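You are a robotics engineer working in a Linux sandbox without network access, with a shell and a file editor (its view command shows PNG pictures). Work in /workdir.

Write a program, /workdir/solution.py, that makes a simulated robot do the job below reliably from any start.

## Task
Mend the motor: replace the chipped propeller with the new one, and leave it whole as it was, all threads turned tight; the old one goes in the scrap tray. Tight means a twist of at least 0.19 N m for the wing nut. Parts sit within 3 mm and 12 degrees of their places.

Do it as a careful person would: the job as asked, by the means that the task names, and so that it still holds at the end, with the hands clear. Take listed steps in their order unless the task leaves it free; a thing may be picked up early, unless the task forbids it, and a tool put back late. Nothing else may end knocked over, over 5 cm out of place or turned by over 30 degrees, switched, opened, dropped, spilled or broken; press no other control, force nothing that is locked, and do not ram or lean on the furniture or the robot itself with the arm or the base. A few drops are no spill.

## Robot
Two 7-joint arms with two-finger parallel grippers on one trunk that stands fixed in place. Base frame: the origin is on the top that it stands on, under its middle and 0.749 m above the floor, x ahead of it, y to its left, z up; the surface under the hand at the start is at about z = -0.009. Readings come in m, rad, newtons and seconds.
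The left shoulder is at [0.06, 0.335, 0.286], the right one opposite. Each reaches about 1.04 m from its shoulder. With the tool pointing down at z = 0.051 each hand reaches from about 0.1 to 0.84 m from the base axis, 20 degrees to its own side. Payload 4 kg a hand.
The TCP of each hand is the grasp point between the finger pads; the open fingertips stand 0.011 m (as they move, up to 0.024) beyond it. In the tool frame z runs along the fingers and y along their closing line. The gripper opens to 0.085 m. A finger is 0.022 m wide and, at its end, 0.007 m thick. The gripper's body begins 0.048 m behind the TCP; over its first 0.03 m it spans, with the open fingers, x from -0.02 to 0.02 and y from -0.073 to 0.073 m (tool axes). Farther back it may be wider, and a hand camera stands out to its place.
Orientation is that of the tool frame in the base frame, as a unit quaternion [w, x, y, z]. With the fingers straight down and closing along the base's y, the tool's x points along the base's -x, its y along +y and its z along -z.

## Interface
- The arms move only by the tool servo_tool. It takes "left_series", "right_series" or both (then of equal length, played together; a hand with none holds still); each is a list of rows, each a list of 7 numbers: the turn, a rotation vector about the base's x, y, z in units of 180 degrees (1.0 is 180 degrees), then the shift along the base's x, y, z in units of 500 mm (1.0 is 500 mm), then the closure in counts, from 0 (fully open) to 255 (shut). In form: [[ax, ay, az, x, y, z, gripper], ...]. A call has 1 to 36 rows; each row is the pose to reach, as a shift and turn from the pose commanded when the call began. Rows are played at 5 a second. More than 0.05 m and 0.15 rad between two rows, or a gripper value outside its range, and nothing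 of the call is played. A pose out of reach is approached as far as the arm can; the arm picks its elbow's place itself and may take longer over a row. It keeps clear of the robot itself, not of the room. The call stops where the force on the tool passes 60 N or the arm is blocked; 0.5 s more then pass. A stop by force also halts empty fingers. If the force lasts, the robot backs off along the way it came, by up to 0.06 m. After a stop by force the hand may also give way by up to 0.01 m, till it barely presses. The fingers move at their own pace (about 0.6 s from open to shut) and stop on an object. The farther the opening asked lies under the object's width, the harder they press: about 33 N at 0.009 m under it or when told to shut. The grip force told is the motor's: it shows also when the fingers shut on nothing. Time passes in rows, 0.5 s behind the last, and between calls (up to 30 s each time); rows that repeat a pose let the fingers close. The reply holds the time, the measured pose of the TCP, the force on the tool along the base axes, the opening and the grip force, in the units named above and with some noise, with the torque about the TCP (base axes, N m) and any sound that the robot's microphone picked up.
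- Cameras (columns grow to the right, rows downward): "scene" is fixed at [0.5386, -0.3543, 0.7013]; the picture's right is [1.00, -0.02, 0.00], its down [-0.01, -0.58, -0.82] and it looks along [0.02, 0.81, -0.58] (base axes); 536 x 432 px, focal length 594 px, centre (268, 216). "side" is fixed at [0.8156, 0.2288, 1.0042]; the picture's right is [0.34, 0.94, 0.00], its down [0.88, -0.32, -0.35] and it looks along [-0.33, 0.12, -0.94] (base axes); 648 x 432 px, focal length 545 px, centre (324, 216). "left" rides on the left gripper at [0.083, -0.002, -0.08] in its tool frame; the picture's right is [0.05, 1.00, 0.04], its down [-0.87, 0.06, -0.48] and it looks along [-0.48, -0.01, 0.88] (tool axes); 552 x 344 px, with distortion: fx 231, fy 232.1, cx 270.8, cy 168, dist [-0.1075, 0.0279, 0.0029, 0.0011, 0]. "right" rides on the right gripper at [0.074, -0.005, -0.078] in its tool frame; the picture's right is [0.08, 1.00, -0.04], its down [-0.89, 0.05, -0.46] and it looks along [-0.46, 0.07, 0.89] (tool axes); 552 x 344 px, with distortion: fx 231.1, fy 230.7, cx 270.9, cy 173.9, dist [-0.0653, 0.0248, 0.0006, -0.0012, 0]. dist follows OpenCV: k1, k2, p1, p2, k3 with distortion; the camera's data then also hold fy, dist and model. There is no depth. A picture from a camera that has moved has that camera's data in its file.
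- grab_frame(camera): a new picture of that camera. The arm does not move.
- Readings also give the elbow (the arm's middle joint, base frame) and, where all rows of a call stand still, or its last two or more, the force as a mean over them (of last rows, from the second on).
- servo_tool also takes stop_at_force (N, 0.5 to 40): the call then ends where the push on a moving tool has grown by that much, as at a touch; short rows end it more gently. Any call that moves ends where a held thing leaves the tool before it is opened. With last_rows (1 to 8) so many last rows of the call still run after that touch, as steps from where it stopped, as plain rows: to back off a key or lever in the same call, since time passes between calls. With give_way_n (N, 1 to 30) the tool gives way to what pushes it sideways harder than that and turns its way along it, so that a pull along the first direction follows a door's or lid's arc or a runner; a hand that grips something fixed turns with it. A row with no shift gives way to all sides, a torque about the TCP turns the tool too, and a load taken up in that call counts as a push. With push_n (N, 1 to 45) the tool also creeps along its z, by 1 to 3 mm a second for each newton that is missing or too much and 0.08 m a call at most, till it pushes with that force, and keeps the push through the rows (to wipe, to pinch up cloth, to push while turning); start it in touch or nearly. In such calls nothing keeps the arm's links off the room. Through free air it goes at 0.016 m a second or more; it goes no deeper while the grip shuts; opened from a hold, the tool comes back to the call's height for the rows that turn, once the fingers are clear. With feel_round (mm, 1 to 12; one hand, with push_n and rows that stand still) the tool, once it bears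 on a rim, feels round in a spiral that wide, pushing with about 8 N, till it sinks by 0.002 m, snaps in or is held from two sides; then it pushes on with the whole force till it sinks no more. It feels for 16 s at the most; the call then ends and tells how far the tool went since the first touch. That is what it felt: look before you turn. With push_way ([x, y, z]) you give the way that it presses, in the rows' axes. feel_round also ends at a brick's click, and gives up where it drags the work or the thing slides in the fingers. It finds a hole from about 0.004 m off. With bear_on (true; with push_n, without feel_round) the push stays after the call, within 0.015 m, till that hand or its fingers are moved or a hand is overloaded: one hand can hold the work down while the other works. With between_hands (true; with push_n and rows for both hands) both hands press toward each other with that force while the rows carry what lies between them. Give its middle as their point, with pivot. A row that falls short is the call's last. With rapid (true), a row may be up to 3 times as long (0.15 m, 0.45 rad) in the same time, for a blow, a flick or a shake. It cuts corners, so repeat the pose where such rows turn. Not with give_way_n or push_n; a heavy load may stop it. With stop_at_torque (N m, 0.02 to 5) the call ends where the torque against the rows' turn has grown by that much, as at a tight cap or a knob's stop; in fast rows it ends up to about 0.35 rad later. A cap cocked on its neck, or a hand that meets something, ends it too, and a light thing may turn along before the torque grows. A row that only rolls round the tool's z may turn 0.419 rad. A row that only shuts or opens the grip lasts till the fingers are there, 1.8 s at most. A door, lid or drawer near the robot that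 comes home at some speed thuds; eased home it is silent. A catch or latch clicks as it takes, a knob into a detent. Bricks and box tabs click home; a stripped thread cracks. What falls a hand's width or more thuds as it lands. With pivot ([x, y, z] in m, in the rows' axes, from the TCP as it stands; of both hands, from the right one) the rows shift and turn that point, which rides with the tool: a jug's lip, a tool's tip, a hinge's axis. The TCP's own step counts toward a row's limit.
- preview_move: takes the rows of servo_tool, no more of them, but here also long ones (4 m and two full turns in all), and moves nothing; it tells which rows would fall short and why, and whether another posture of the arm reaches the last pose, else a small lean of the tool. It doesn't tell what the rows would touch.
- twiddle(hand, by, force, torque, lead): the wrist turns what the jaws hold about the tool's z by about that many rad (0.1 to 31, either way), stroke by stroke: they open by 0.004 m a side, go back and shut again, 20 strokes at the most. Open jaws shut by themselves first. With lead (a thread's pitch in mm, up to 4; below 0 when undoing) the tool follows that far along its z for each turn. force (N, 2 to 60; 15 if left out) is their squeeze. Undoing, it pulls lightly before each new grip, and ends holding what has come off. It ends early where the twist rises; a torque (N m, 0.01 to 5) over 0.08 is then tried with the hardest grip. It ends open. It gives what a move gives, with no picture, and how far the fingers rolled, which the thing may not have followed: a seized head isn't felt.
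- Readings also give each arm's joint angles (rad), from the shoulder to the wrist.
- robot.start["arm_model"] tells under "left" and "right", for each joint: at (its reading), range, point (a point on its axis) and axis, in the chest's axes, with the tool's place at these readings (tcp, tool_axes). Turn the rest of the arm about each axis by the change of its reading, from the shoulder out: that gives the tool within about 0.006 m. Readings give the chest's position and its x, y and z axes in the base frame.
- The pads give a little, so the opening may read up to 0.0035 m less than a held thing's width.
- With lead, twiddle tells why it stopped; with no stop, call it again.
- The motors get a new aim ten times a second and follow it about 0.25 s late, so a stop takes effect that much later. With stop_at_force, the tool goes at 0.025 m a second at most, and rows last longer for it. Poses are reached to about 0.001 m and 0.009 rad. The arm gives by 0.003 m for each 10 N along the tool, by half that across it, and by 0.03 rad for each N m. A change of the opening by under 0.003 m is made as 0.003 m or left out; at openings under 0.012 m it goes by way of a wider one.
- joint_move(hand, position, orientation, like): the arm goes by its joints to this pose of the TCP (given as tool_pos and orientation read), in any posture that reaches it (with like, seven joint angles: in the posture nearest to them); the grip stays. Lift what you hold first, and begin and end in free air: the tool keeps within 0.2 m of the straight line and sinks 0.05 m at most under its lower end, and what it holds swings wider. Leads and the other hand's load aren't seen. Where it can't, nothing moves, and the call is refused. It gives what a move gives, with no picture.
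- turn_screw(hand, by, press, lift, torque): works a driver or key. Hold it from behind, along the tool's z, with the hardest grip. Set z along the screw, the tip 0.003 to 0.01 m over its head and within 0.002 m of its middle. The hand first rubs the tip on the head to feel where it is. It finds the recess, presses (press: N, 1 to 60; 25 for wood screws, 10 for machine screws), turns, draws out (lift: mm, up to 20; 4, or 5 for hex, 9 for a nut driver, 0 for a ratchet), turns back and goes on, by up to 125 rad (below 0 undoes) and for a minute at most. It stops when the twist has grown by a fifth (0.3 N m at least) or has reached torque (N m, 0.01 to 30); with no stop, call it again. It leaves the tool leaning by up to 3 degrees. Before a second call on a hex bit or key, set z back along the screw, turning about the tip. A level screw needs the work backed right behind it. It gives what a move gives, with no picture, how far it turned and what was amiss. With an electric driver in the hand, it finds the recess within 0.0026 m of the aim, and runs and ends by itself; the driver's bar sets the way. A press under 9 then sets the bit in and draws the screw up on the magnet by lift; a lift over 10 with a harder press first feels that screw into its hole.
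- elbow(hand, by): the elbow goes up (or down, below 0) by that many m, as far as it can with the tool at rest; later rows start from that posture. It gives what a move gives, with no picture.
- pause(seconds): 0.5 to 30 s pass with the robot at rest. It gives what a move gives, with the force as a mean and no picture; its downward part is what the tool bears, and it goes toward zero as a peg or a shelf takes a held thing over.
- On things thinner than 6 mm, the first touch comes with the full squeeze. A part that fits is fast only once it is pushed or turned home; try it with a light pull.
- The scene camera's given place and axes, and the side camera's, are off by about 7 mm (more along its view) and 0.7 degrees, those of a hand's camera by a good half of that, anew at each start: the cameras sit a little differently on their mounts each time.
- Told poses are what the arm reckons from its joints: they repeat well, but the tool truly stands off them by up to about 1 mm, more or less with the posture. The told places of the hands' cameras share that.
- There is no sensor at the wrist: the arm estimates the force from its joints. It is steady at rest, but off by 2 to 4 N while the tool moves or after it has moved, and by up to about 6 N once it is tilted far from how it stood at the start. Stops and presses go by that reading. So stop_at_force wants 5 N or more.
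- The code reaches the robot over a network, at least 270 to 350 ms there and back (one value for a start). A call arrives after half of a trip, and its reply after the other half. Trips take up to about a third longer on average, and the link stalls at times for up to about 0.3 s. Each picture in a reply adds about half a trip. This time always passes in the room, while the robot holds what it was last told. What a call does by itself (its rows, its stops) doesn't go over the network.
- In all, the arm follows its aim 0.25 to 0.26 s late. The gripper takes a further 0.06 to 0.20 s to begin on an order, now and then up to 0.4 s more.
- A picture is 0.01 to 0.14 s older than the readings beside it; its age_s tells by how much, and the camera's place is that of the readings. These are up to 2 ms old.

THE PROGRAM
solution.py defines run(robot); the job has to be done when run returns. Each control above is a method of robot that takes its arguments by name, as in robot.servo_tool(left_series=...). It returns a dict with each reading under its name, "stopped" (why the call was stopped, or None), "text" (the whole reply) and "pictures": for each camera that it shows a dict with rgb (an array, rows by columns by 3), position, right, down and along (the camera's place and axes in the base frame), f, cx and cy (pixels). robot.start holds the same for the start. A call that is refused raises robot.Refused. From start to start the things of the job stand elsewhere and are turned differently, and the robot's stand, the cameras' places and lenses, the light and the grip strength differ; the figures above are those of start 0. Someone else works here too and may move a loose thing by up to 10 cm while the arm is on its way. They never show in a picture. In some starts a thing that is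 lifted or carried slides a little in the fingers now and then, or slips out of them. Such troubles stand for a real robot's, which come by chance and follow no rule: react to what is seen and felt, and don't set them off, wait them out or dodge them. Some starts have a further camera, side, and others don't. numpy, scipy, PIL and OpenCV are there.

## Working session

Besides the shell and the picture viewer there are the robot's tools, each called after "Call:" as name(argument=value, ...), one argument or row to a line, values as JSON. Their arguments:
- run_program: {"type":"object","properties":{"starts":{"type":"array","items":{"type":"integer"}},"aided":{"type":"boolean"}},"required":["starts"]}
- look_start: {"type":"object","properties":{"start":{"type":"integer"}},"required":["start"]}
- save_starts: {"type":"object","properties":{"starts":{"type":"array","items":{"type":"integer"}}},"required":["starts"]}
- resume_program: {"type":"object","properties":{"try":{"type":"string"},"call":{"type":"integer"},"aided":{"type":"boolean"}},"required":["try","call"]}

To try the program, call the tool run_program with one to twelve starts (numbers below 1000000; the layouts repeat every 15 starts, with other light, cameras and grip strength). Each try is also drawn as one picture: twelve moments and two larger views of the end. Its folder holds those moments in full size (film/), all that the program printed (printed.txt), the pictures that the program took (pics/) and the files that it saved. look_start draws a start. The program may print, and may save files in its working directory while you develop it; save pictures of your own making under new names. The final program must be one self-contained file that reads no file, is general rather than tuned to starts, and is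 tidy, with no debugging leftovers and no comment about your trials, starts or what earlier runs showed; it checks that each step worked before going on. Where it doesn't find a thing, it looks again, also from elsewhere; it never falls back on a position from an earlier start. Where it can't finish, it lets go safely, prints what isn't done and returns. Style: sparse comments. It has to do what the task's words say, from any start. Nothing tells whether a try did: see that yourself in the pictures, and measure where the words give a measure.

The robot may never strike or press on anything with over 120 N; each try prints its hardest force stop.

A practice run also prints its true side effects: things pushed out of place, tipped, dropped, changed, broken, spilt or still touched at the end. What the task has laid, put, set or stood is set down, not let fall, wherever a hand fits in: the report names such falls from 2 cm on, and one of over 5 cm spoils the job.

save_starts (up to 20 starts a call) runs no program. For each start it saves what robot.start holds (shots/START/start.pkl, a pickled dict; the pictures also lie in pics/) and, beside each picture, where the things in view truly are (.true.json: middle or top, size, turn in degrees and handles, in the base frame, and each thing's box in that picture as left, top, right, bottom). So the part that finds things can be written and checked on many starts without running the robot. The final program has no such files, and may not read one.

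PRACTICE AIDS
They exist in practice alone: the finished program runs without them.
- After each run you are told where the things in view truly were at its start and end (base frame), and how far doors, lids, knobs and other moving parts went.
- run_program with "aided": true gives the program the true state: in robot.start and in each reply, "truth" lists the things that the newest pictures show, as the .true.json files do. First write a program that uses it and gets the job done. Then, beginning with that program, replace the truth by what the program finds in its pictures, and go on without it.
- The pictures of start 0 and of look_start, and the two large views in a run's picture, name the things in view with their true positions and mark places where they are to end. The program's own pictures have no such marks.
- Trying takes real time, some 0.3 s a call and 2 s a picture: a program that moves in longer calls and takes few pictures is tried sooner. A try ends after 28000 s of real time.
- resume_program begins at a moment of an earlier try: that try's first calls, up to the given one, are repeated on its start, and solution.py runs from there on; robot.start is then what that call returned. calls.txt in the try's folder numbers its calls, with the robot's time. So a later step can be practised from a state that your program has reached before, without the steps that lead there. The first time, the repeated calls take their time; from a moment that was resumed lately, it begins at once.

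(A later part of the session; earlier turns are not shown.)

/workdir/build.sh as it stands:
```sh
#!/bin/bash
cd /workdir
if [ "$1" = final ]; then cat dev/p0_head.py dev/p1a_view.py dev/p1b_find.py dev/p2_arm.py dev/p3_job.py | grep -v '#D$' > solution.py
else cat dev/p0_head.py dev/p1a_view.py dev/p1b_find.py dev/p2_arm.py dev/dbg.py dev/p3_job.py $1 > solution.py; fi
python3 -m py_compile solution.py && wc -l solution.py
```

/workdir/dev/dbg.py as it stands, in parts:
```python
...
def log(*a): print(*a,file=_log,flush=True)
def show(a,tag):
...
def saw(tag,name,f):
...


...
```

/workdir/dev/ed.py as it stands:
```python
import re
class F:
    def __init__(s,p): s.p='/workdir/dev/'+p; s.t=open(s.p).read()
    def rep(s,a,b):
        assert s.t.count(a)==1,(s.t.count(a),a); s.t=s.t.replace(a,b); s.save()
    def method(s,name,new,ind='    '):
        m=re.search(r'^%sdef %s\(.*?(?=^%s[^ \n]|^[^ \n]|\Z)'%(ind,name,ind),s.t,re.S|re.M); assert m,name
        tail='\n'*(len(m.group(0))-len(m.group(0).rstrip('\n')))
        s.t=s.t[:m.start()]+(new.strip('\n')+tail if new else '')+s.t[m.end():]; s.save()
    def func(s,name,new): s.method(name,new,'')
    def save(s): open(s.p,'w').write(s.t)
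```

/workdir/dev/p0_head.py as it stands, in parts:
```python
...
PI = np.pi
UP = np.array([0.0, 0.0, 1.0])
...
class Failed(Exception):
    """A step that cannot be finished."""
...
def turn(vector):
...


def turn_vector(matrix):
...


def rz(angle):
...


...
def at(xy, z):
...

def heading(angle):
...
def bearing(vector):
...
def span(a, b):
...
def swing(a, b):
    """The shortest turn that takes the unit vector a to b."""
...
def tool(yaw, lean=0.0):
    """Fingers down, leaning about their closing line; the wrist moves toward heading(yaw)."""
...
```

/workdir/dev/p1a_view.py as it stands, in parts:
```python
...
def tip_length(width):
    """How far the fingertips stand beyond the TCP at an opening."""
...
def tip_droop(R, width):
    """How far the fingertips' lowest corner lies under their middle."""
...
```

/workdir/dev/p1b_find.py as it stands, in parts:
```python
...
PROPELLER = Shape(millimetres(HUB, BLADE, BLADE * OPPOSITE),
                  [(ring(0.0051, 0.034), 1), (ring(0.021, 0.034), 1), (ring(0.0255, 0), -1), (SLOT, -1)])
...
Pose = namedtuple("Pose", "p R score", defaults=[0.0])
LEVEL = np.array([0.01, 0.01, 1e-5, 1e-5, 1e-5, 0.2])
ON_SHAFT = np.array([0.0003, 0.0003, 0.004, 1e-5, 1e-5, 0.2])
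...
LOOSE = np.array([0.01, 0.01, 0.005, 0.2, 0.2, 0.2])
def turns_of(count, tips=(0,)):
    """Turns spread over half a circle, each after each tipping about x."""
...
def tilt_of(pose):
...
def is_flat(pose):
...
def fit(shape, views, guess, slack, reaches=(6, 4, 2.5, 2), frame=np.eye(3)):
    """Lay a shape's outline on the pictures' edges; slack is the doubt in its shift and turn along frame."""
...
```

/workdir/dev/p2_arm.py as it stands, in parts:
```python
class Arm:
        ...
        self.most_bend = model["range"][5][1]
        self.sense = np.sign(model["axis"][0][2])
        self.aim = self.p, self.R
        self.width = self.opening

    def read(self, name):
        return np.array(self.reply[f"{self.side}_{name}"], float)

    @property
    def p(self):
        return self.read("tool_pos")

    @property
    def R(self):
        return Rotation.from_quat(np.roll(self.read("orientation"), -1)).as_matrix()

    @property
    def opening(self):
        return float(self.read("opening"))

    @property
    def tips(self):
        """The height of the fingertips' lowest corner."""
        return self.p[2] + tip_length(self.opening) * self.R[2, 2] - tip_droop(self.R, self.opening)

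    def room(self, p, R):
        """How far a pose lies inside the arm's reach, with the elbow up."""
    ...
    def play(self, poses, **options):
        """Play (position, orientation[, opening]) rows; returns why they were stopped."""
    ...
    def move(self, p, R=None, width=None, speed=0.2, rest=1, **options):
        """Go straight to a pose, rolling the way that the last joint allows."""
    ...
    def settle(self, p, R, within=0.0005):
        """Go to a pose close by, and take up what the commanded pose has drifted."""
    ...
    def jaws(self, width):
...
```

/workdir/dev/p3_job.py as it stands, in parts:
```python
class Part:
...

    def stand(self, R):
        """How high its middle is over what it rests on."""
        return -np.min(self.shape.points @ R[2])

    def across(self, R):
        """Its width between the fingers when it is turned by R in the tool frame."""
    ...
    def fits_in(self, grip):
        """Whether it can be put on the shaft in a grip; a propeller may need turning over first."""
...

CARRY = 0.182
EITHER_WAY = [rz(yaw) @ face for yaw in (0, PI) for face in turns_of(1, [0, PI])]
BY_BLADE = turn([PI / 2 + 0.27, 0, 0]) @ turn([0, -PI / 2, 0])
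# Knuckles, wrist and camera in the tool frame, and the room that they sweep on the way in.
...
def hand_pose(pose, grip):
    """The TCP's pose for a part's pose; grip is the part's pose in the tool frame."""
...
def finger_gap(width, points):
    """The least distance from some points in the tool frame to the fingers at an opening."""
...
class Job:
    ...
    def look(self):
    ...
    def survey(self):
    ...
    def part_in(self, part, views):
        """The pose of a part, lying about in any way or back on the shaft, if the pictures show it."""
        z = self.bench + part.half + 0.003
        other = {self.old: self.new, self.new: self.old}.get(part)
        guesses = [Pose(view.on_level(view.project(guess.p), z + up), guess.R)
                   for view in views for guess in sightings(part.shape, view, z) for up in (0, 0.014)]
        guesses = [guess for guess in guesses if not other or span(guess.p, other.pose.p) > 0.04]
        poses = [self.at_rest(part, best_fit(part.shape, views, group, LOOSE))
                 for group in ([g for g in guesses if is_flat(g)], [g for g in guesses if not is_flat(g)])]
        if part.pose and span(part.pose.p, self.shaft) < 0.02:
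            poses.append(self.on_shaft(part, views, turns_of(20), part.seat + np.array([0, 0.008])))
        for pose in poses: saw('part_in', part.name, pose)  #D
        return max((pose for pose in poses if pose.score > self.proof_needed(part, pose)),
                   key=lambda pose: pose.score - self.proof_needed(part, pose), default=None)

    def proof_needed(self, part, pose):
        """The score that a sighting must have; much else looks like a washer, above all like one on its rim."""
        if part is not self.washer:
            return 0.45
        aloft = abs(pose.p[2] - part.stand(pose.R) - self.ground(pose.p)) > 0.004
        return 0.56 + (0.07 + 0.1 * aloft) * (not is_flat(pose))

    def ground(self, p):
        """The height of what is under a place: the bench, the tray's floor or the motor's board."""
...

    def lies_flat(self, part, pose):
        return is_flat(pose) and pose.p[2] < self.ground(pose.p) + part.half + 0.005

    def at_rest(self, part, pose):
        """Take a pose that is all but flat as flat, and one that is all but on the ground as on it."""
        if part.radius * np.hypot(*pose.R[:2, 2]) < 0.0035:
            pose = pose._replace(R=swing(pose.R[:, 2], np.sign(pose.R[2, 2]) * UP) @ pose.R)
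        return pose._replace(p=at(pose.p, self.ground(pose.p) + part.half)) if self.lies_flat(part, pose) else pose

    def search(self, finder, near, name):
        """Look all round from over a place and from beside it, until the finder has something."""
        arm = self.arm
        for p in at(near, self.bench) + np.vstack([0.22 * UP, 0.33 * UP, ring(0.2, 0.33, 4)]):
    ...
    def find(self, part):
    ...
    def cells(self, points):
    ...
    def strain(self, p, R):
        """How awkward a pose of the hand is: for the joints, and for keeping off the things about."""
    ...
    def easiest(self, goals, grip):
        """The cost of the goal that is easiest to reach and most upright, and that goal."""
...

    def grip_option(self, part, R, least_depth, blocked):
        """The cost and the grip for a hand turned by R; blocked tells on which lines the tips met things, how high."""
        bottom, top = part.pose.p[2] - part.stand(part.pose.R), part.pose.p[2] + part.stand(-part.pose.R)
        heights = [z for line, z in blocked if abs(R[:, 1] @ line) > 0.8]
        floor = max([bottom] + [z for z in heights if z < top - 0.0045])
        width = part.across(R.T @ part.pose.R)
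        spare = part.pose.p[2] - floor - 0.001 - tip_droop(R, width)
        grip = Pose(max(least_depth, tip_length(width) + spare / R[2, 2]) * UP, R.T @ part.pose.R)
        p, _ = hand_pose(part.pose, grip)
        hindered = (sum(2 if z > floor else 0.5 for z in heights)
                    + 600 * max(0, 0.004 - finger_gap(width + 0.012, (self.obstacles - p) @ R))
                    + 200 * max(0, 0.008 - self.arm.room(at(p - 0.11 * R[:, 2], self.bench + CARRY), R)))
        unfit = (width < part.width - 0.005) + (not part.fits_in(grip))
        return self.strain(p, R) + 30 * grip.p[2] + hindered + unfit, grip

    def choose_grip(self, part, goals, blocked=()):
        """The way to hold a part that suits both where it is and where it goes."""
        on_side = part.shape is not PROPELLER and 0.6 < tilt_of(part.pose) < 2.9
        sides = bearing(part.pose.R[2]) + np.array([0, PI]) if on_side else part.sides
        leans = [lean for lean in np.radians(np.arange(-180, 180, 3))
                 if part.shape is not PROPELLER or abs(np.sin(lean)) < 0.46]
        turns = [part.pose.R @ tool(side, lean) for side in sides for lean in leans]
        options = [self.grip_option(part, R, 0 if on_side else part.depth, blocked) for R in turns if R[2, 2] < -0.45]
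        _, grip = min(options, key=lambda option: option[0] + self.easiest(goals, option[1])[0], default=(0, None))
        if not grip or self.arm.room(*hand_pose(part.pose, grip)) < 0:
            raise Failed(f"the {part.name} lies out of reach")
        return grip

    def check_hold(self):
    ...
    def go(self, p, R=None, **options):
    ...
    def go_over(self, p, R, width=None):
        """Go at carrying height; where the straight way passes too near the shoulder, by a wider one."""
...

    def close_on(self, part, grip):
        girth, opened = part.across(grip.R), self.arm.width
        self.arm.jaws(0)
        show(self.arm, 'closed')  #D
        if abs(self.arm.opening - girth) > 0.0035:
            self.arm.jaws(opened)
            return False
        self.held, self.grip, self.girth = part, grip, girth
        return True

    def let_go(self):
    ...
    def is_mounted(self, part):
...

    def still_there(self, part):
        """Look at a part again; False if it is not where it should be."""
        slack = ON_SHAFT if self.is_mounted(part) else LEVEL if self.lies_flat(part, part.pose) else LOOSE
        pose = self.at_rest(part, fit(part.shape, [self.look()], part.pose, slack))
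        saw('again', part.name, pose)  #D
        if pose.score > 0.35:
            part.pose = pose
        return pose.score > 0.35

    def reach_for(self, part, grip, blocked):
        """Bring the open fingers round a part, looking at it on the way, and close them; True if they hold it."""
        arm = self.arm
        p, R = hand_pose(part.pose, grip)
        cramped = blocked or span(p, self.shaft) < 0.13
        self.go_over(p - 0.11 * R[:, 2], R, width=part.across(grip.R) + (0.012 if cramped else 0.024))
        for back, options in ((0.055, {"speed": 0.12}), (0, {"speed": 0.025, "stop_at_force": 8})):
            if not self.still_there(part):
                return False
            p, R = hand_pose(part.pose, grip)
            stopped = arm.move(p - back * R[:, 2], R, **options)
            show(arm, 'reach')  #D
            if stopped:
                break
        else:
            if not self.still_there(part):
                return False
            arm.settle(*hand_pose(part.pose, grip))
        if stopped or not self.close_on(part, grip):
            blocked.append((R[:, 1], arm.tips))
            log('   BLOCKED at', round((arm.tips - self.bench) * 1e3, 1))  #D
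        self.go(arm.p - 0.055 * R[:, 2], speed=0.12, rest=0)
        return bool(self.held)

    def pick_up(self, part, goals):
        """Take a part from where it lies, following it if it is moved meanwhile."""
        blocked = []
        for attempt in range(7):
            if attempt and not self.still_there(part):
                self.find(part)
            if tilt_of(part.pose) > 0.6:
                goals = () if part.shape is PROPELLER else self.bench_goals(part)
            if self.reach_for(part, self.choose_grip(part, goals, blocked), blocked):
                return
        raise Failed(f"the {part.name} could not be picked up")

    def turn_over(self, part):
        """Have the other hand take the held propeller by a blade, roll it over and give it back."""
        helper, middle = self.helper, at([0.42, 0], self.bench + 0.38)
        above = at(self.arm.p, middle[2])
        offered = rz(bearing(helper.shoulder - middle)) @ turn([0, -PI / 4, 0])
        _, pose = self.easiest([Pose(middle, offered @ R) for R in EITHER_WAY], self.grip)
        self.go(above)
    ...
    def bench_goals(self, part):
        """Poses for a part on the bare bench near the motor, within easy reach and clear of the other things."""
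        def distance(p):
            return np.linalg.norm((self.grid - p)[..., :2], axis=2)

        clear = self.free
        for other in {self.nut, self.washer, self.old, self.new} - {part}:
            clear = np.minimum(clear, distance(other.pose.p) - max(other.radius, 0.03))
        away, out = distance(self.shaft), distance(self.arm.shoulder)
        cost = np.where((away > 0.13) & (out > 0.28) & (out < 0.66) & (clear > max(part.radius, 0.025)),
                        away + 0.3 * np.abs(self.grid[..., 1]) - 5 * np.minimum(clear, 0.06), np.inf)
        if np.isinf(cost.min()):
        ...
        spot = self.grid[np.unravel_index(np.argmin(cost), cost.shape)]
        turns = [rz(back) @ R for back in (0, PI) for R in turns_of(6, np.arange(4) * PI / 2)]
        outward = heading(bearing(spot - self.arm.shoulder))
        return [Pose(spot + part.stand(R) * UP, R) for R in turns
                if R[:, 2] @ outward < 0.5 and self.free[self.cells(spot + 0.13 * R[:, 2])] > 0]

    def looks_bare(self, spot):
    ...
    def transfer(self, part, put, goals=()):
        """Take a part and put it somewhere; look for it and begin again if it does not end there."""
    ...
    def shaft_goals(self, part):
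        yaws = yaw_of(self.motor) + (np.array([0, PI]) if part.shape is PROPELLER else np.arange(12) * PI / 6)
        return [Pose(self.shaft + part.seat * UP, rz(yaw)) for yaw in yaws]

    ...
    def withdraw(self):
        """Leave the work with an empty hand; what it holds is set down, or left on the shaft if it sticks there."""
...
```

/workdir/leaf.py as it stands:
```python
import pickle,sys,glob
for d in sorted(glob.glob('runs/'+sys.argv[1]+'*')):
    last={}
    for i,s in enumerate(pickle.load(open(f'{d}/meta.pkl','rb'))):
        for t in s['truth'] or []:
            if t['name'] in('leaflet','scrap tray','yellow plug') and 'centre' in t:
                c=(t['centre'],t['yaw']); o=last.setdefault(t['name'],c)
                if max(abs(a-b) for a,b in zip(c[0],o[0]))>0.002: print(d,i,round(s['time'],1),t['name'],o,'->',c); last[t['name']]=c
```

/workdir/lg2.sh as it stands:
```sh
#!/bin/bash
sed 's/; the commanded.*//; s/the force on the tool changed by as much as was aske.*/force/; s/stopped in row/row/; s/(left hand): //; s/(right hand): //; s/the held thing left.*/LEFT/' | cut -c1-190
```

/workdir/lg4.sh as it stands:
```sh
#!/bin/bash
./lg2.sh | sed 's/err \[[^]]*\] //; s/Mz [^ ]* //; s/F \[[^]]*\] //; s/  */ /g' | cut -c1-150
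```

```bash
cd /workdir/dev && cat > _e.py <<'EOF'
from ed import F
f=F('p3_job.py')
f.method('lies_flat','')
f.method('at_rest','''    def at_rest(self, part, pose):
        """Take a pose that is all but flat as flat, and one that is all but on the ground as on it."""
        p, R, score = pose
        if part.radius * np.hypot(*R[:2, 2]) < 0.0035:
            pose = Pose(p, swing(R[:, 2], np.sign(R[2, 2]) * UP) @ R, score)
        aloft = self.aloft(part, pose)
        resting = aloft < 0.005 if is_flat(pose) else abs(aloft) < 0.002
        return Pose(p - resting * aloft * UP, pose.R, score)
''')
f.rep('''    def at_rest(''','''    def aloft(self, part, pose):
        return pose.p[2] - part.stand(pose.R) - self.ground(pose.p)

    def at_rest(''')
f.rep('''        aloft = abs(pose.p[2] - part.stand(pose.R) - self.ground(pose.p)) > 0.004
        return 0.56 + (0.07 + 0.1 * aloft) * (not is_flat(pose))
''','''        return 0.56 if is_flat(pose) else 0.63 if abs(self.aloft(part, pose)) < 0.004 else 0.73
''')
f.method('close_on','''    def close_on(self, part, grip):
        """Shut the fingers; they open again unless they stop at the part's width."""
        self.held, self.grip, self.girth = part, grip, part.across(grip.R)
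        self.arm.jaws(0)
        show(self.arm, 'closed')  #D
        if abs(self.arm.opening - self.girth) > 0.0035:
            self.let_go()
        return bool(self.held)
''')
f.method('still_there','''    def still_there(self, part):
        """Look at a part again; False if it is not where it should be."""
        flat = is_flat(part.pose) and self.aloft(part, part.pose) < 0.001
        slack = ON_SHAFT if self.is_mounted(part) else LEVEL if flat else LOOSE
        pose = self.at_rest(part, fit(part.shape, [self.look()], part.pose, slack))
        saw('again', part.name, pose)  #D
        if pose.score < max(0.35, 0.58 * part.pose.score):
            return False
        part.pose = pose
        return True
''')
f.method('reach_for','''    def follow(self, part, grip, R):
        """The hand's pose on a part after another look at it."""
        was = part.pose
        if not self.still_there(part):
            raise Lost
        if part is not self.washer:
            R = rz(turn_vector(part.pose.R @ was.R.T)[2]) @ R
        return part.pose.p - R @ grip.p, R

    def reach_for(self, part, grip, spare):
        """Bring the fingers round a part and ease them up to it; False if they meet something else."""
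        arm, girth = self.arm, part.across(grip.R)
        p, R = hand_pose(part.pose, grip)
        self.go_over(p - 0.11 * R[:, 2], R, width=girth + spare)
        for back, options in ((0.055, {"speed": 0.12}), (0, {"speed": 0.025, "stop_at_force": 8})):
            p, R = self.follow(part, grip, R)
            stopped = arm.move(p - back * R[:, 2], R, **options)
            show(arm, 'reach')  #D
            if stopped:
                return False
        arm.settle(*self.follow(part, grip, R), 0.0007)
        arm.play([(*arm.aim, girth + slack) for slack in (0.007, 0.0035, 0)])
        show(arm, 'eased')  #D
        if arm.opening > girth + 0.0035:
            arm.jaws(girth + spare)
            return False
        return True
''')
f.method('pick_up','''    def pick_up(self, part, goals):
        """Take a part from where it lies, trying other grips where one is blocked."""
        arm, blocked = self.arm, []
        for _ in range(7):
            if tilt_of(part.pose) > 0.6:
                goals = () if part.shape is PROPELLER else self.bench_goals(part)
            grip = self.choose_grip(part, goals, blocked)
            reached = self.reach_for(part, grip, 0.012 if blocked or span(part.pose.p, self.shaft) < 0.13 else 0.024)
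            if reached:
                self.close_on(part, Pose(grip.p, arm.aim[1].T @ part.pose.R))
            blocked.append((arm.R[:, 1], self.bench - 0.01 if reached else arm.tips))
            self.held or log('   BLOCKED at', round((blocked[-1][1] - self.bench) * 1e3, 1))  #D
            self.go(arm.p - 0.055 * arm.R[:, 2], speed=0.12, rest=0)
            if self.held:
                return
            self.find(part)
        raise Failed(f"the {part.name} could not be picked up")
''')
EOF
python3 _e.py; cat > x7.py <<'EOF'
def run(robot):
    rng=np.random.default_rng(int(abs(robot.start['left_tool_pos'][0]*1e4+robot.start['right_tool_pos'][2]*1e7)))
    job=Job(robot); job.survey(); part=job.nut
    def toss(part):
        _,goal=job.easiest(job.bench_goals(part),job.grip)
        p,R=hand_pose(goal,job.grip); job.go_over(p+at(rng.normal(0,0.02,2),0),R)
        job.go(job.arm.p,turn(at(rng.normal(0,0.25,2),0))@R)
        job.arm.jaws(part.width+0.004); job.arm.jaws(0); job.check_hold()
    try: job.transfer(part,toss)
    except Failed as e: print('END',e)
    job.withdraw()
EOF
cd ..; ./build.sh dev/x7.py
```

```text
1474 solution.py
```

Call:
run_program(
  starts=[330,331,332,333,336,341],
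  aided=true,
)

```text
start 330: the program ran to its end; ended at 822 s after 369 calls; force stops 0; side effects: tp nut on the floor; picture: runs/046_start330/film.png
truly, at the start (base frame, m): new propeller middle [0.381, 0.322, 0.008], turned -70.0 degrees; zinc anode washer middle [0.505, 0.412, 0.099], turned 46.0 degrees; wing nut middle [0.505, 0.412, 0.114], turned 46.0 degrees; chipped propeller middle [0.505, 0.412, 0.078], turned 46.0 degrees; scrap tray top [0.649, 0.559, -0.006], turned 54.0 degrees; leaflet middle [0.399, 0.677, 0.123], turned 47.0 degrees; scrap tray middle [0.649, 0.559, 0.002], turned 54.0 degrees
truly, at the end (base frame, m): new propeller middle [0.381, 0.322, 0.008], turned -70.0 degrees; zinc anode washer middle [0.505, 0.412, 0.099], turned 41.0 degrees; wing nut middle [1.137, -0.618, -0.739], turned 172.0 degrees; chipped propeller middle [0.505, 0.412, 0.078], turned 41.0 degrees; scrap tray top [0.649, 0.559, -0.006], turned 54.0 degrees; leaflet middle [0.399, 0.677, 0.123], turned 47.0 degrees; scrap tray middle [0.649, 0.559, 0.002], turned 54.0 degrees
The wing nut is not where it should be; looking for it.
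The wing nut is not where it should be; looking for it.
The wing nut is not where it should be; looking for it.
The wing nut is not where it should be; looking for it.
The wing nut is not where it should be; looking for it.
The wing nut is not where it should be; looking for it.
END the wing nut keeps getting away

start 331: the program ran to its end; ended at 348 s after 158 calls; force stops 0; side effects: tp nut on the floor; picture: runs/046_start331/film.png
truly, at the start (base frame, m): new propeller middle [0.288, 0.158, 0.009], turned -179.0 degrees; zinc anode washer middle [0.444, 0.307, 0.1], turned 44.0 degrees; wing nut middle [0.444, 0.307, 0.117], turned -48.0 degrees; chipped propeller middle [0.444, 0.307, 0.079], turned 44.0 degrees; scrap tray top [0.601, 0.43, -0.005], turned 26.0 degrees; leaflet middle [0.257, 0.589, 0.124], turned 49.0 degrees; scrap tray middle [0.601, 0.43, 0.003], turned 26.0 degrees
truly, at the end (base frame, m): new propeller middle [0.288, 0.158, 0.009], turned -179.0 degrees; zinc anode washer middle [0.444, 0.307, 0.1], turned 44.0 degrees; wing nut middle [0.334, 0.108, -0.738], turned -18.0 degrees; chipped propeller middle [0.444, 0.307, 0.079], turned 44.0 degrees; scrap tray top [0.601, 0.43, -0.005], turned 26.0 degrees; leaflet middle [0.257, 0.589, 0.124], turned 49.0 degrees
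The wing nut is not where it should be; looking for it.
The wing nut is not where it should be; looking for it.
END the wing nut is nowhere in sight

start 332: the program ran to its end; ended at 229 s after 105 calls; force stops 1, the hardest at 66 N; side effects: tp nut on the floor; picture: runs/046_start332/film.png
truly, at the start (base frame, m): new propeller middle [0.257, 0.358, 0.008], turned 137.0 degrees; zinc anode washer middle [0.467, 0.462, 0.1], turned 50.0 degrees; wing nut middle [0.467, 0.462, 0.118], turned -19.0 degrees; chipped propeller middle [0.467, 0.462, 0.078], turned 50.0 degrees; scrap tray top [0.575, 0.6, -0.005], turned 31.0 degrees
truly, at the end (base frame, m): new propeller middle [0.257, 0.358, 0.008], turned 137.0 degrees; zinc anode washer middle [0.467, 0.462, 0.1], turned 50.0 degrees; wing nut middle [1.0, 0.315, -0.738], turned 138.0 degrees; chipped propeller middle [0.467, 0.462, 0.078], turned 50.0 degrees; scrap tray top [0.575, 0.6, -0.005], turned 31.0 degrees; leaflet middle [0.206, 0.715, 0.124], turned 57.0 degrees
The wing nut is not where it should be; looking for it.
END the arm was stopped: stopped in row 11 (left hand): the force on the tool passed its limit at 66 N (the readings are from after the stop); the commanded pose is now the measured one

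start 333: the program ran to its end; ended at 536 s after 242 calls; force stops 0; side effects: none; picture: runs/046_start333/film.png
truly, at the start (base frame, m): new propeller middle [0.281, 0.29, 0.011], turned -41.0 degrees; zinc anode washer middle [0.5, 0.37, 0.103], turned 44.0 degrees; wing nut middle [0.5, 0.37, 0.118], turned 44.0 degrees; chipped propeller middle [0.5, 0.37, 0.081], turned 44.0 degrees; scrap tray top [0.621, 0.512, -0.002], turned 33.0 degrees; leaflet middle [0.36, 0.656, 0.127], turned 31.0 degrees; scrap tray middle [0.621, 0.512, 0.005], turned 33.0 degrees; yellow plug middle [0.066, 0.166, 0.002], turned 86.0 degrees
truly, at the end (base frame, m): new propeller middle [0.281, 0.29, 0.011], turned -41.0 degrees; zinc anode washer middle [0.5, 0.37, 0.103], turned 44.0 degrees; wing nut middle [0.348, 0.397, 0.005], turned 89.0 degrees; chipped propeller middle [0.5, 0.37, 0.081], turned 44.0 degrees; scrap tray top [0.621, 0.512, -0.002], turned 33.0 degrees; leaflet middle [0.36, 0.656, 0.127], turned 31.0 degrees; scrap tray middle [0.621, 0.512, 0.005], turned 33.0 degrees
The wing nut is not where it should be; looking for it.
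The wing nut is not where it should be; looking for it.
END the wing nut could not be set down

start 336: the program ran to its end; ended at 528 s after 229 calls; force stops 0; side effects: none; picture: runs/046_start336/film.png
truly, at the start (base frame, m): new propeller middle [0.244, -0.323, 0.016], turned 113.0 degrees; zinc anode washer middle [0.209, -0.601, 0.108], turned -88.0 degrees; wing nut middle [0.209, -0.601, 0.126], turned -119.0 degrees; chipped propeller middle [0.209, -0.601, 0.086], turned -88.0 degrees; scrap tray top [0.214, -0.81, 0.002], turned -96.0 degrees; scrap tray middle [0.214, -0.81, 0.01], turned -96.0 degrees; yellow plug middle [0.396, -0.124, 0.007], turned -134.0 degrees
truly, at the end (base frame, m): new propeller middle [0.229, -0.32, 0.016], turned 100.0 degrees; zinc anode washer middle [0.209, -0.601, 0.108], turned -88.0 degrees; wing nut middle [0.517, -0.188, 0.009], turned -157.0 degrees; chipped propeller middle [0.209, -0.601, 0.086], turned -88.0 degrees; scrap tray top [0.214, -0.81, 0.002], turned -96.0 degrees; yellow plug middle [0.396, -0.124, 0.007], turned -134.0 degrees; leaflet middle [0.487, -0.519, 0.132], turned -95.0 degrees
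The wing nut is not where it should be; looking for it.
The wing nut is not where it should be; looking for it.
The wing nut is not where it should be; looking for it.
The wing nut is not where it should be; looking for it.
END the arm cannot reach

start 341: the program ran to its end; ended at 662 s after 252 calls; force stops 0; side effects: none; picture: runs/046_start341/film.png
truly, at the start (base frame, m): new propeller middle [0.158, -0.123, 0.015], turned 176.0 degrees; zinc anode washer middle [0.23, -0.372, 0.107], turned -84.0 degrees; wing nut middle [0.23, -0.372, 0.122], turned -84.0 degrees; chipped propeller middle [0.23, -0.372, 0.085], turned -84.0 degrees; scrap tray top [0.275, -0.565, 0.002], turned -93.0 degrees; leaflet middle [0.516, -0.246, 0.131], turned -80.0 degrees; scrap tray middle [0.275, -0.565, 0.009], turned -93.0 degrees; yellow plug middle [0.367, 0.099, 0.006], turned -104.0 degrees
truly, at the end (base frame, m): new propeller middle [0.158, -0.123, 0.015], turned 176.0 degrees; zinc anode washer middle [0.23, -0.372, 0.107], turned -84.0 degrees; wing nut middle [0.376, -0.31, 0.009], turned -8.0 degrees; chipped propeller middle [0.23, -0.372, 0.085], turned -84.0 degrees; scrap tray top [0.275, -0.565, 0.002], turned -93.0 degrees; leaflet middle [0.532, -0.236, 0.131], turned -77.0 degrees; scrap tray middle [0.275, -0.565, 0.009], turned -93.0 degrees
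The wing nut is not where it should be; looking for it.
END the wing nut could not be picked up
```

```bash
cd /workdir && python3 side.py 46; python3 leaf.py 046; for s in 332; do echo "#### $s"; sed -n '/DROPPED/,$p' runs/046_start$s/log.txt | ./lg4.sh | head -30; done;  for s in 330 331 333 336 341; do echo "#### $s"; sed -n '/DROPPED/,$p' runs/046_start$s/log.txt | ./lg4.sh | awk '/^part_in/{n++; s=$0; sub(/.*score /,"",s); s=s+0; if(n%2==1){a=$0;sa=s} else print (s>sa?$0:a); next} /DROPPED|BLOCKED|closed|spot|force|reach,/{print}' | cut -c1-120; done
```

```text
046_start330 wing nut #35 tilt 89.6 90 z 25.9 ez 0.2 lean [ 0.6 21. ] Fz -1.9 open 0.0436
046_start330 wing nut #40 tilt 89.8 90 z 21.8 ez 1.5 lean [-0.1 54.5] Fz 1.9 open 0.0432
046_start330 wing nut #51 tilt 143.4 143 z 25.0 ez 0.1 lean [-0.1 17.7] Fz -0.8 open 0.044
046_start330 wing nut #56 tilt 89.6 90 z 21.7 ez 1.3 lean [-0.  54.3] Fz 2.2 open 0.0432
046_start330 wing nut #73 tilt 89.9 90 z 22.7 ez -0.2 lean [ 0.1 -1.2] Fz -1. open 0.0432
046_start333 wing nut #31 tilt 90.0 90 z 24.8 ez -0.3 lean [-0.1 20.2] Fz 1. open 0.0432
046_start333 wing nut #36 tilt 89.5 90 z 23.6 ez 0.3 lean [0.1 2.9] Fz 0.3 open 0.0432
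046_start336 wing nut #33 tilt 89.6 90 z 24.7 ez 0.7 lean [-0.1  6.5] Fz 1.8 open 0.0432
046_start336 wing nut #47 tilt 89.6 90 z 24.0 ez -0.2 lean [  0.  -17.4] Fz 0. open 0.0432
046_start341 wing nut #25 tilt 51.7 90 z 31.7 ez 5.7 lean [  0.2 -32. ] Fz 15.6 open 0.0331
046_start341 wing nut #46 tilt 89.9 90 z 42.7 ez 0.2 lean [ -0.4 -22.6] Fz -0.5 open 0.0
046_start341 wing nut #52 tilt 89.6 90 z 42.9 ez 0. lean [ -0.4 -22.6] Fz 0.8 open 0.0
046_start341 wing nut #58 tilt 90.2 90 z 42.8 ez 0.6 lean [ -0.3 -16.4] Fz 2.9 open 0.0
runs/046_start341 25 282.0 leaflet ([0.516, -0.246, 0.131], -80.0) -> ([0.523, -0.243, 0.131], -79.0)
runs/046_start341 26 300.3 leaflet ([0.523, -0.243, 0.131], -79.0) -> ([0.532, -0.236, 0.131], -77.0)
#### 332
 DROPPED t=178.4 p [0.4558 0.2938 0.1731] yaw 179.9 roll 0.09 lean [-5.6 19.7] open 0.0 ['heard: thud']
STATE drop179 t=179.9 [ 0.569 0.216 0.415 2.21 0.164 0.415 -0.314]
part_in wing nut #18 [0.1708 0.8861 0.0049] yaw 143.1 tilt 22.2 score 0.38 ERR [-829.2 571.1 742.9] yaw 5.1 tilt 0
part_in wing nut #18 [0.1739 0.8793 0.0033] yaw 125.6 tilt 82.7 score 0.34 ERR [-826.1 564.3 741.3] yaw -12.4 tilt 0
part_in wing nut #21 [0.2079 0.7855 0.0191] yaw 142.9 tilt 26.5 score 0.49 ERR [-792.1 470.5 757.1] yaw 4.9 tilt 0
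part_in wing nut #21 [0.1997 0.8067 0.0046] yaw 121.7 tilt 96.2 score 0.40 ERR [-800.3 491.7 742.6] yaw -16.3 tilt 0
== take wing nut
 go t=226.7 p [0.184 0.8127 0.2491] yaw -111.6 roll -0.13 lean [25.8 6.7] open 0.0851 row 11 the force on the tool passed its limit at 66 N (the
#### 330
 DROPPED t=218.3 p [0.5048 0.2731 0.172 ] yaw 180.0 roll 0.13 lean [ 1.1 -3.7] open 0.0 
part_in wing nut #22 [ 0.4642 0.2866 -0.0012] yaw 100.2 tilt 90.6 score 0.66 ERR [-0.8 -0.4 -2.2] yaw 0.2 tilt 90
 reach t=257.2 p [0.4469 0.2837 0.0416] yaw -169.1 roll 0.31 lean [-0.6 21.6] open 0.066 row 7 force
 BLOCKED at 30.7
part_in wing nut #27 [ 0.4645 0.2866 -0.0011] yaw 100.2 tilt 91.3 score 0.71 ERR [-0.5 -0.4 -2.1] yaw 0.2 tilt 90
 reach t=299.4 p [0.4575 0.2863 0.0132] yaw -169.2 roll 0.30 lean [ 0.5 19.1] open 0.054 row 13 force
 BLOCKED at -0.1
part_in wing nut #32 [ 0.4645 0.2869 -0.0011] yaw 100.4 tilt 90.3 score 0.71 ERR [-0.5 -0.1 -2.1] yaw 0.4 tilt 90
 closed t=349.6 p [0.4576 0.285 0.0165] yaw -170.7 roll 0.28 lean [ 0.6 21. ] open 0.0436 
spot [ 0.524 0.252 -0.009] clear 0.08139410298049853 valid 0.5619834710743802 0.0
 go t=365.2 p [0.521 0.2436 0.022 ] yaw -153.7 roll 0.64 lean [-18.4 20.6] open 0.0436 row 14 force
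 closed t=385.0 p [0.502 0.2475 0.0124] yaw -159.4 roll 0.54 lean [-0.1 54.5] open 0.0432 
spot [ 0.524 0.252 -0.009] clear 0.08139410298049853 valid 1.0 0.0
 go t=407.1 p [0.5212 0.2402 0.017 ] yaw 70.2 roll -1.73 lean [ 0.2 -35.9] open 0.0432 row 16 force
 closed t=424.6 p [0.5247 0.2515 0.0184] yaw 90.5 roll -1.39 lean [-0.1 -0.1] open 0.044 
 DROPPED t=437.1 p [0.5229 0.2526 0.1727] yaw -179.8 roll 0.17 lean [-9.3 5.9] open 0.0 
part_in wing nut #48 [0.6663 0.2399 0.0006] yaw 164.4 tilt 143.8 score 0.69 ERR [ 0.3 -0.1 -0.4] yaw -0.6 tilt 143
 closed t=483.8 p [0.6651 0.2358 0.0156] yaw -107.4 roll 1.42 lean [-0.1 17.7] open 0.044 
spot [ 0.524 0.252 -0.009] clear 0.08139410298049853 valid 1.0 0.0
 go t=501.1 p [0.5322 0.2568 0.0155] yaw -148.0 roll 0.71 lean [ 1.7 -35.6] open 0.044 row 15 force
 closed t=521.5 p [0.5099 0.2486 0.0123] yaw -147.2 roll 0.75 lean [-0. 54.3] open 0.0432 
spot [ 0.524 0.252 -0.009] clear 0.08139410298049853 valid 1.0 0.0
 go t=543.1 p [0.5206 0.2398 0.0174] yaw 71.2 roll -1.71 lean [ -0.2 -35.8] open 0.0432 row 15 force
 closed t=560.6 p [0.524 0.251 0.0181] yaw 91.8 roll -1.37 lean [ 0.1 -0.1] open 0.044 
 DROPPED t=574.0 p [0.5432 0.2629 0.1725] yaw -179.7 roll 0.14 lean [17.1 -6.8] open 0.0 
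part_in wing nut #64 [0.4717 0.2742 0.0011] yaw 58.7 tilt 0.0 score 0.69 ERR [-0.3 0.2 0.1] yaw -0.3 tilt 0
 closed t=617.2 p [0.4725 0.274 0.0187] yaw 148.4 roll -0.41 lean [ 0.1 -0.1] open 0.044 
 DROPPED t=629.7 p [0.5089 0.2853 0.1728] yaw 180.0 roll 0.10 lean [ 39.1 -12.8] open 0.0 
part_in wing nut #70 [ 0.5295 0.279 -0.0004] yaw 17.3 tilt 88.6 score 0.64 ERR [-0.5 -0. -1.4] yaw -0.7 tilt 90
 closed t=675.8 p [0.5293 0.2789 0.0133] yaw 107.6 roll -1.16 lean [ 0.1 -1.2] open 0.0432 
spot [ 0.524 0.252 -0.009] clear 0.08139410298049853 valid 1.0 0.0
 go t=693.2 p [0.5225 0.2551 0.0203] yaw -150.5 roll 0.67 lean [20. -1.1] open 0.0432 row 12 force
spot [ 0.609 0.282 -0.009] clear 0.06013878188659971 valid 1.0 0.0
 DROPPED t=700.6 p [0.6097 0.2847 0.074 ] yaw 179.5 roll 0.07 lean [19.9 -1.4] open 0.0116 row 6 LEFT
part_in wing nut #79 [0.6638 0.2995 0.0011] yaw 16.2 tilt 0.0 score 0.68 ERR [-0.2 -0.5 0.1] yaw 0.2 tilt 0
 closed t=746.6 p [0.6635 0.2994 0.0178] yaw -74.0 roll 1.90 lean [-0.3 -0.1] open 0.044 
 DROPPED t=758.8 p [0.5987 0.3041 0.1729] yaw -150.4 roll 0.56 lean [-13.8 1.9] open 0.0 ['heard: thud']
part_in wing nut #85 [0.3145 0.5999 0.005 ] yaw 76.4 tilt 31.7 score 0.34 ERR [-822.5 1217.9 744. ] yaw 84.4 tilt 143
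part_in wing nut #88 [0.3287 0.5686 0.0193] yaw 40.0 tilt 73.2 score 0.37 ERR [-808.3 1186.6 758.3] yaw 48.0 tilt 143
part_in wing nut #91 [0.3401 0.5402 0.0429] yaw 20.8 tilt 30.0 score 0.51 ERR [-796.9 1158.2 781.9] yaw 28.8 tilt 143
#### 331
 DROPPED t=198.0 p [0.4907 0.1579 0.174 ] yaw 149.9 roll -0.14 lean [ 9.1 22.2] open 0.0 ['heard: thud']
part_in wing nut #20 [0. 0. 0.0029] yaw 0.0 tilt 0.0 score 0.00 ERR [-334. -108. 740.9] yaw 18.0 tilt 0
part_in wing nut #23 [0.1751 0.4818 0.0215] yaw 21.8 tilt 9.6 score 0.31 ERR [-158.9 373.8 759.5] yaw 39.8 tilt 0
part_in wing nut #26 [0.1964 0.4598 0.0348] yaw 24.9 tilt 20.8 score 0.51 ERR [-137.6 351.8 772.8] yaw 42.9 tilt 0
part_in wing nut #30 [0.2156 0.4399 0.0242] yaw 41.9 tilt 10.8 score 0.37 ERR [-118.4 331.9 762.2] yaw 59.9 tilt 0
part_in wing nut #33 [0.2088 0.4493 0.0497] yaw 25.7 tilt 18.3 score 0.38 ERR [-125.2 341.3 787.7] yaw 43.7 tilt 0
part_in wing nut #36 [0.2 0.4373 0.003 ] yaw 38.2 tilt 24.5 score 0.21 ERR [-134. 329.3 741. ] yaw 56.2 tilt 0
part_in wing nut #39 [0. 0. 0.0029] yaw 0.0 tilt 0.0 score 0.00 ERR [-334. -108. 740.9] yaw 18.0 tilt 0
part_in wing nut #42 [0.2334 0.4663 0.0012] yaw 61.7 tilt 91.3 score 0.41 ERR [-100.6 358.3 739.2] yaw 79.7 tilt 0
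#### 333
 DROPPED t=273.7 p [0.6508 0.273 0.1763] yaw -150.1 roll 0.62 lean [21.1 11.9] open 0.0 
part_in wing nut #28 [0.6123 0.2701 0.0036] yaw 4.2 tilt 89.0 score 0.70 ERR [ 0.3 0.1 -1.4] yaw 0.2 tilt 90
 closed t=318.4 p [0.6134 0.2638 0.0199] yaw -86.1 roll 1.76 lean [-0.1 20.2] open 0.0432 
spot [ 0.63 0.275 -0.005] clear 0.06041522986797286 valid 0.7933884297520661 0.0
 go t=336.2 p [0.6252 0.27 0.026 ] yaw 176.9 roll 0.05 lean [-18.9 19.3] open 0.0432 row 14 force
 closed t=358.4 p [0.6319 0.2767 0.0187] yaw -176.8 roll 0.15 lean [0.1 2.9] open 0.0432 
spot [ 0.63 0.275 -0.005] clear 0.06041522986797286 valid 1.0 0.0
 go t=373.9 p [0.6293 0.2703 0.0249] yaw 179.2 roll 0.09 lean [-20.1 3.4] open 0.0432 row 13 force
spot [ 0.71 0.32 -0.005] clear 0.061787798753429074 valid 1.0 0.0
 go t=389.9 p [0.7068 0.3226 0.025 ] yaw 59.4 roll -2.09 lean [-20. 3.6] open 0.0432 row 13 force
spot [ 0.46 0.06 -0.005] clear 0.06020797289396148 valid 1.0 0.0
 go t=405.7 p [0.4559 0.0625 0.0246] yaw 59.3 roll -1.51 lean [-20. 3.1] open 0.0432 row 13 force
spot [ 0.32 0.445 -0.005] clear 0.05590169943749475 valid 1.0 0.0
 go t=422.3 p [0.3219 0.4406 0.0248] yaw -150.2 roll 0.12 lean [-20.2 3.1] open 0.0432 row 12 force
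spot [ 0.63 0.34 -0.005] clear 0.03354101966249685 valid 1.0 0.0
 go t=437.6 p [0.6312 0.3349 0.0249] yaw -150.2 roll 0.51 lean [-20.1 3.2] open 0.0432 row 13 force
spot [ 0.385 0.005 -0.005] clear 0.06020797289396148 valid 1.0 0.0
 go t=455.9 p [0.3806 0.0067 0.0248] yaw 59.3 roll -1.32 lean [-20. 3.1] open 0.0432 row 13 force
spot [ 0.43 0.185 -0.005] clear 0.028284271247461905 valid 1.0 0.0
 go t=470.6 p [0.4252 0.1827 0.0248] yaw 119.6 roll -0.67 lean [-20.2 3.3] open 0.0432 row 12 force
spot [ 0.605 0.225 -0.005] clear 0.02590169943749472 valid 1.0 0.0
 go t=485.6 p [0.6005 0.2266 0.025 ] yaw 59.9 roll -1.91 lean [-20.1 3.3] open 0.0432 row 13 force
spot [ 0.69 0.25 -0.005] clear 0.03500000000000003 valid 1.0 0.0
 go t=499.5 p [0.6861 0.2515 0.0249] yaw 59.9 roll -1.97 lean [-20.1 3.3] open 0.0432 row 14 force
spot [ 0.345 0.395 -0.005] clear 0.02590169943749472 valid 1.0 0.0
 go t=515.3 p [0.3445 0.3898 0.0247] yaw 179.7 roll -0.21 lean [-19.9 3.5] open 0.0432 row 12 force
#### 336
 DROPPED t=179.6 p [ 0.3194 -0.4458 0.1801] yaw 90.0 roll -1.15 lean [22.4 19.2] open 0.0 
part_in wing nut #18 [ 0.3288 -0.442 0.0101] yaw 166.2 tilt 0.0 score 0.78 ERR [-0.2 0. 0.1] yaw 0.2 tilt 0
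 closed t=230.2 p [ 0.3292 -0.4425 0.0269] yaw 75.3 roll -1.43 lean [0. 0.] open 0.0439 
 DROPPED t=240.8 p [ 0.3266 -0.46 0.1807] yaw 89.9 roll -1.12 lean [ 5.9 -10.4] open 0.0 
part_in wing nut #24 [ 0.3141 -0.3771 0.0101] yaw 136.9 tilt 0.0 score 0.80 ERR [-0.9 -0.1 0.1] yaw -0.1 tilt 0
 closed t=293.8 p [ 0.3145 -0.3777 0.0274] yaw 47.4 roll -2.13 lean [0.3 0.1] open 0.0439 
 DROPPED t=306.1 p [ 0.3122 -0.4433 0.1815] yaw 89.9 roll -1.15 lean [-9.7 7.1] open 0.0 
part_in wing nut #30 [ 0.3119 -0.4719 0.0105] yaw 76.3 tilt 90.6 score 0.70 ERR [-0.1 -0.9 1.5] yaw 0.3 tilt 90
 closed t=355.4 p [ 0.3106 -0.4707 0.0243] yaw 166.8 roll 0.28 lean [-0.1 6.5] open 0.0432 
spot [ 0.328 -0.467 -0. ] clear 0.06 valid 1.0 0.0
 go t=370.8 p [ 0.325 -0.4694 0.0299] yaw 149.3 roll -0.05 lean [-20.3 6.6] open 0.0432 row 12 force
spot [ 0.048 -0.622 -0. ] clear 0.06 valid 1.0 0.0
 go t=385.9 p [ 0.0434 -0.6191 0.0299] yaw 89.3 roll 0.04 lean [-20.5 6.6] open 0.0432 row 13 force
spot [ 0.033 -0.712 -0. ] clear 0.06103277807866851 valid 1.0 0.0
 go t=399.6 p [ 0.0278 -0.71 0.0299] yaw 91.4 roll 0.11 lean [-20.4 6.9] open 0.0424 row 12 force
spot [ 0.098 -0.687 -0. ] clear 0.03964194138592063 valid 1.0 0.0
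 go t=413.0 p [ 0.0936 -0.6843 0.0299] yaw 91.5 roll -0.06 lean [-20.4 6.8] open 0.0416 row 12 force
 DROPPED t=415.4 p [ 0.0931 -0.6843 0.1715] yaw 92.1 roll -0.06 lean [-20.3 7. ] open 0.0 row 8 LEFT
part_in wing nut #44 [ 0.1121 -0.6378 0.0116] yaw 115.7 tilt 86.3 score 0.66 ERR [-1.9 0.2 2.6] yaw -0.3 tilt 90
 closed t=465.9 p [ 0.1095 -0.6408 0.0236] yaw 26.6 roll -1.27 lean [ 0. -17.4] open 0.0432 
spot [ 0.098 -0.687 -0. ] clear 0.03964194138592063 valid 1.0 0.0
 go t=481.2 p [ 0.0966 -0.6926 0.0307] yaw 26.1 roll -1.21 lean [ 19.8 -16.7] open 0.0432 row 12 force
 go t=489.6 p [ 0.3055 -0.3339 0.1821] yaw 129.9 roll -0.86 lean [ 4.1 52.2] open 0.0432 ['right hand out of reach, appr
 go t=493.7 p [ 0.3776 -0.2905 0.1827] yaw 142.7 roll -0.78 lean [ 2.5 60.7] open 0.0432 ['right hand out of reach, appr
 go t=497.2 p [ 0.4311 -0.2673 0.1824] yaw 148.1 roll -0.73 lean [ 1.5 64.3] open 0.0432 ['right hand out of reach, appr
 go t=502.5 p [ 0.4653 -0.2473 0.1821] yaw 151.5 roll -0.70 lean [ 0.5 66.6] open 0.0432 ['right hand out of reach, appr
 go t=506.8 p [ 0.4645 -0.2316 0.1824] yaw 155.5 roll -0.67 lean [ 0.6 69.1] open 0.042 ['right hand out of reach, appro
 go t=510.7 p [ 0.4684 -0.2206 0.183 ] yaw 157.7 roll -0.65 lean [ 0.1 70.2] open 0.042 ['right hand out of reach, appro
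#### 341
 DROPPED t=243.9 p [ 0.3151 -0.2133 0.1802] yaw -90.0 roll 1.14 lean [ 7.4 -12.9] open 0.0 
part_in wing nut #22 [ 0.4054 -0.3239 0.0097] yaw -1.3 tilt 89.0 score 0.68 ERR [-0.6 0.1 0.7] yaw 1.7 tilt 90
 closed t=287.6 p [ 0.4139 -0.334 0.0303] yaw 111.0 roll -1.20 lean [ 0.2 -32. ] open 0.0331 
 BLOCKED at -10.0
part_in wing nut #28 [ 0.4034 -0.3219 0.0106] yaw -3.6 tilt 88.5 score 0.66 ERR [-1.6 0.1 1.6] yaw 1.4 tilt 90
 reach t=341.6 p [ 0.3987 -0.3469 0.0439] yaw 80.5 roll -1.69 lean [ 0.2 -37.5] open 0.0524 row 7 force
 BLOCKED at 22.6
part_in wing nut #33 [ 0.4034 -0.3219 0.0084] yaw -3.5 tilt 88.8 score 0.63 ERR [-1.6 0.1 -0.6] yaw 1.5 tilt 90
 reach t=394.0 p [ 0.4046 -0.3308 0.0303] yaw 83.2 roll -1.69 lean [ -0. -25.9] open 0.0521 row 10 force
 BLOCKED at 8.8
part_in wing nut #38 [ 0.4034 -0.3218 0.0106] yaw 176.2 tilt 88.3 score 0.64 ERR [-1.6 0.2 1.6] yaw 1.2 tilt 90
 reach t=447.0 p [ 0.3999 -0.3351 0.0398] yaw 74.9 roll -1.82 lean [ 0.3 -28.2] open 0.0524 row 11 force
 BLOCKED at 18.2
part_in wing nut #43 [ 0.4035 -0.3219 0.0106] yaw -3.6 tilt 88.6 score 0.63 ERR [-1.5 0.1 1.6] yaw 1.4 tilt 90
 closed t=504.1 p [ 0.403 -0.3355 0.0413] yaw 84.1 roll -1.66 lean [ -0.4 -22.6] open 0.0 
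 BLOCKED at -10.0
part_in wing nut #49 [ 0.3998 -0.3205 0.0102] yaw 178.1 tilt 88.8 score 0.65 ERR [-1.2 0.5 1.2] yaw 2.1 tilt 90
 closed t=561.5 p [ 0.3993 -0.3342 0.0415] yaw 85.0 roll -1.64 lean [ -0.4 -22.6] open 0.0 
 BLOCKED at -10.0
part_in wing nut #55 [ 0.3923 -0.3182 0.0105] yaw -2.1 tilt 88.4 score 0.65 ERR [-1.7 -0.2 1.5] yaw 0.9 tilt 90
 closed t=621.0 p [ 0.3934 -0.3266 0.0414] yaw 86.6 roll -1.64 lean [ -0.3 -16.4] open 0.0 
 BLOCKED at -10.0
part_in wing nut #61 [ 0.3741 -0.3099 0.0105] yaw 172.6 tilt 88.8 score 0.66 ERR [-1.9 0.1 1.5] yaw 0.6 tilt 90
```

```bash
cd /workdir/dev && cat > _e.py <<'EOF'
from ed import F
f=F('p3_job.py')
f.rep('''    def stand(self, R):''','''    @property
    def on_side(self):
        return self.shape is not PROPELLER and 0.6 < tilt_of(self.pose) < 2.9

    @property
    def levelled(self):
        """Its pose as the fingers will make it: they roll a part on its side until it is level."""
        p, R, _ = self.pose
        return Pose(p, R @ rz(bearing(R[2]) - PI / 2) if self.on_side else R)

    def stand(self, R):''')
f.method('proof_needed','''    def proof_needed(self, part, pose):
        """The score that a sighting must have; much else looks like a washer, above all like one on its rim."""
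        proof = 0.45 if part.shape is PROPELLER else 0.55
        if part is self.washer and not is_flat(pose):
            proof = 0.63 if abs(self.aloft(part, pose)) < 0.004 else 0.73
        return proof + 0.1 * (self.clutter[self.cells(pose.p)] > 0.03)
''')
f.method('grip_option','''    def grip_option(self, part, R, blocked):
        """The cost and the grip for a hand turned by R; blocked tells on which lines the tips met things, how high."""
        pose = part.levelled
        top = pose.p[2] + (0 if part.on_side else part.stand(-pose.R) - 0.0045)
        heights = [z for line, z in blocked if abs(R[:, 1] @ line) > 0.8]
        floor = max([self.bench, pose.p[2] - part.stand(pose.R)] + [z for z in heights if z < top])
        width = part.across(R.T @ pose.R)
        spare = pose.p[2] - floor - 0.001 - tip_droop(R, width)
        grip = Pose(max(0 if part.on_side else part.depth, tip_length(width) + spare / R[2, 2]) * UP, R.T @ pose.R)
        p, _ = hand_pose(pose, grip)
        hindered = (sum(2 if z > floor else 0.5 for z in heights)
                    + 600 * max(0, 0.004 - finger_gap(width + 0.012, (self.obstacles - p) @ R))
                    + 200 * max(0, 0.008 - self.arm.room(at(p - 0.11 * R[:, 2], self.bench + CARRY), R)))
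        unfit = (width < part.width - 0.005) + (not part.fits_in(grip))
        return self.strain(p, R) + 30 * grip.p[2] + hindered + unfit, grip
''')
f.rep('''        on_side = part.shape is not PROPELLER and 0.6 < tilt_of(part.pose) < 2.9
        sides = bearing(part.pose.R[2]) + np.array([0, PI]) if on_side else part.sides
''','''        pose, sides = part.levelled, (-PI / 2, PI / 2) if part.on_side else part.sides
''')
f.rep('''        turns = [part.pose.R @ tool(side, lean) for side in sides for lean in leans]
        options = [self.grip_option(part, R, 0 if on_side else part.depth, blocked) for R in turns if R[2, 2] < -0.45]
''','''        turns = [pose.R @ tool(side, lean) for side in sides for lean in leans]
        options = [self.grip_option(part, R, blocked) for R in turns if R[2, 2] < -0.45]
''')
f.rep('if not grip or self.arm.room(*hand_pose(part.pose, grip)) < 0:','if not grip or self.arm.room(*hand_pose(pose, grip)) < 0:')
f.rep('''        p, R = hand_pose(part.pose, grip)
        self.go_over(p - 0.11''','''        p, R = hand_pose(part.levelled, grip)
        self.go_over(p - 0.11''')
f.rep('self.close_on(part, Pose(grip.p, arm.aim[1].T @ part.pose.R))','self.close_on(part, grip)')
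f.rep('resting = aloft < 0.005 if is_flat(pose) else abs(aloft) < 0.002','resting = aloft < 0.005 if is_flat(pose) else abs(aloft) < 0.004 and part.shape is not PROPELLER')
f.rep('''        turns = [rz(back) @ R for back in (0, PI) for R in turns_of(6, np.arange(4) * PI / 2)]
        outward = heading(bearing(spot - self.arm.shoulder))
        return [Pose(spot + part.stand(R) * UP, R) for R in turns
                if R[:, 2] @ outward < 0.5 and self.free[self.cells(spot + 0.13 * R[:, 2])] > 0]
''','''        # On its side, its top has to point where the hand can lean to stand it up.
        ways = sorted(ALL_ROUND, key=lambda way: self.strain(spot + 0.022 * UP, tool(way, 0.94)))[:3]
        turns = [rz(way) @ turn([0, PI / 2, 0]) @ rz(spin) for way in ways for spin in (-PI / 2, PI / 2)]
        turns += [rz(yaw) @ face for yaw in ALL_ROUND for face in turns_of(1, [0, PI])]
        return [Pose(spot + part.stand(R) * UP, R) for R in turns]
''')
f.rep('CARRY = 0.182\n','CARRY = 0.182\nALL_ROUND = np.arange(12) * PI / 6\n')
f.rep('else np.arange(12) * PI / 6)','else ALL_ROUND)')
x=F('x7.py')
x.rep('job.arm.jaws(part.width+0.004); job.arm.jaws(0)','job.arm.jaws(part.width+0.004); job.arm.jaws(part.width+0.01); job.arm.jaws(0)')
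x.rep('job.go(job.arm.p,turn','job.go(job.arm.p-rng.uniform(0,0.08)*UP,turn')
x.rep('0.25,2','0.35,2')
EOF
python3 _e.py; cd ..; ./build.sh dev/x7.py
```

```text
1487 solution.py
```

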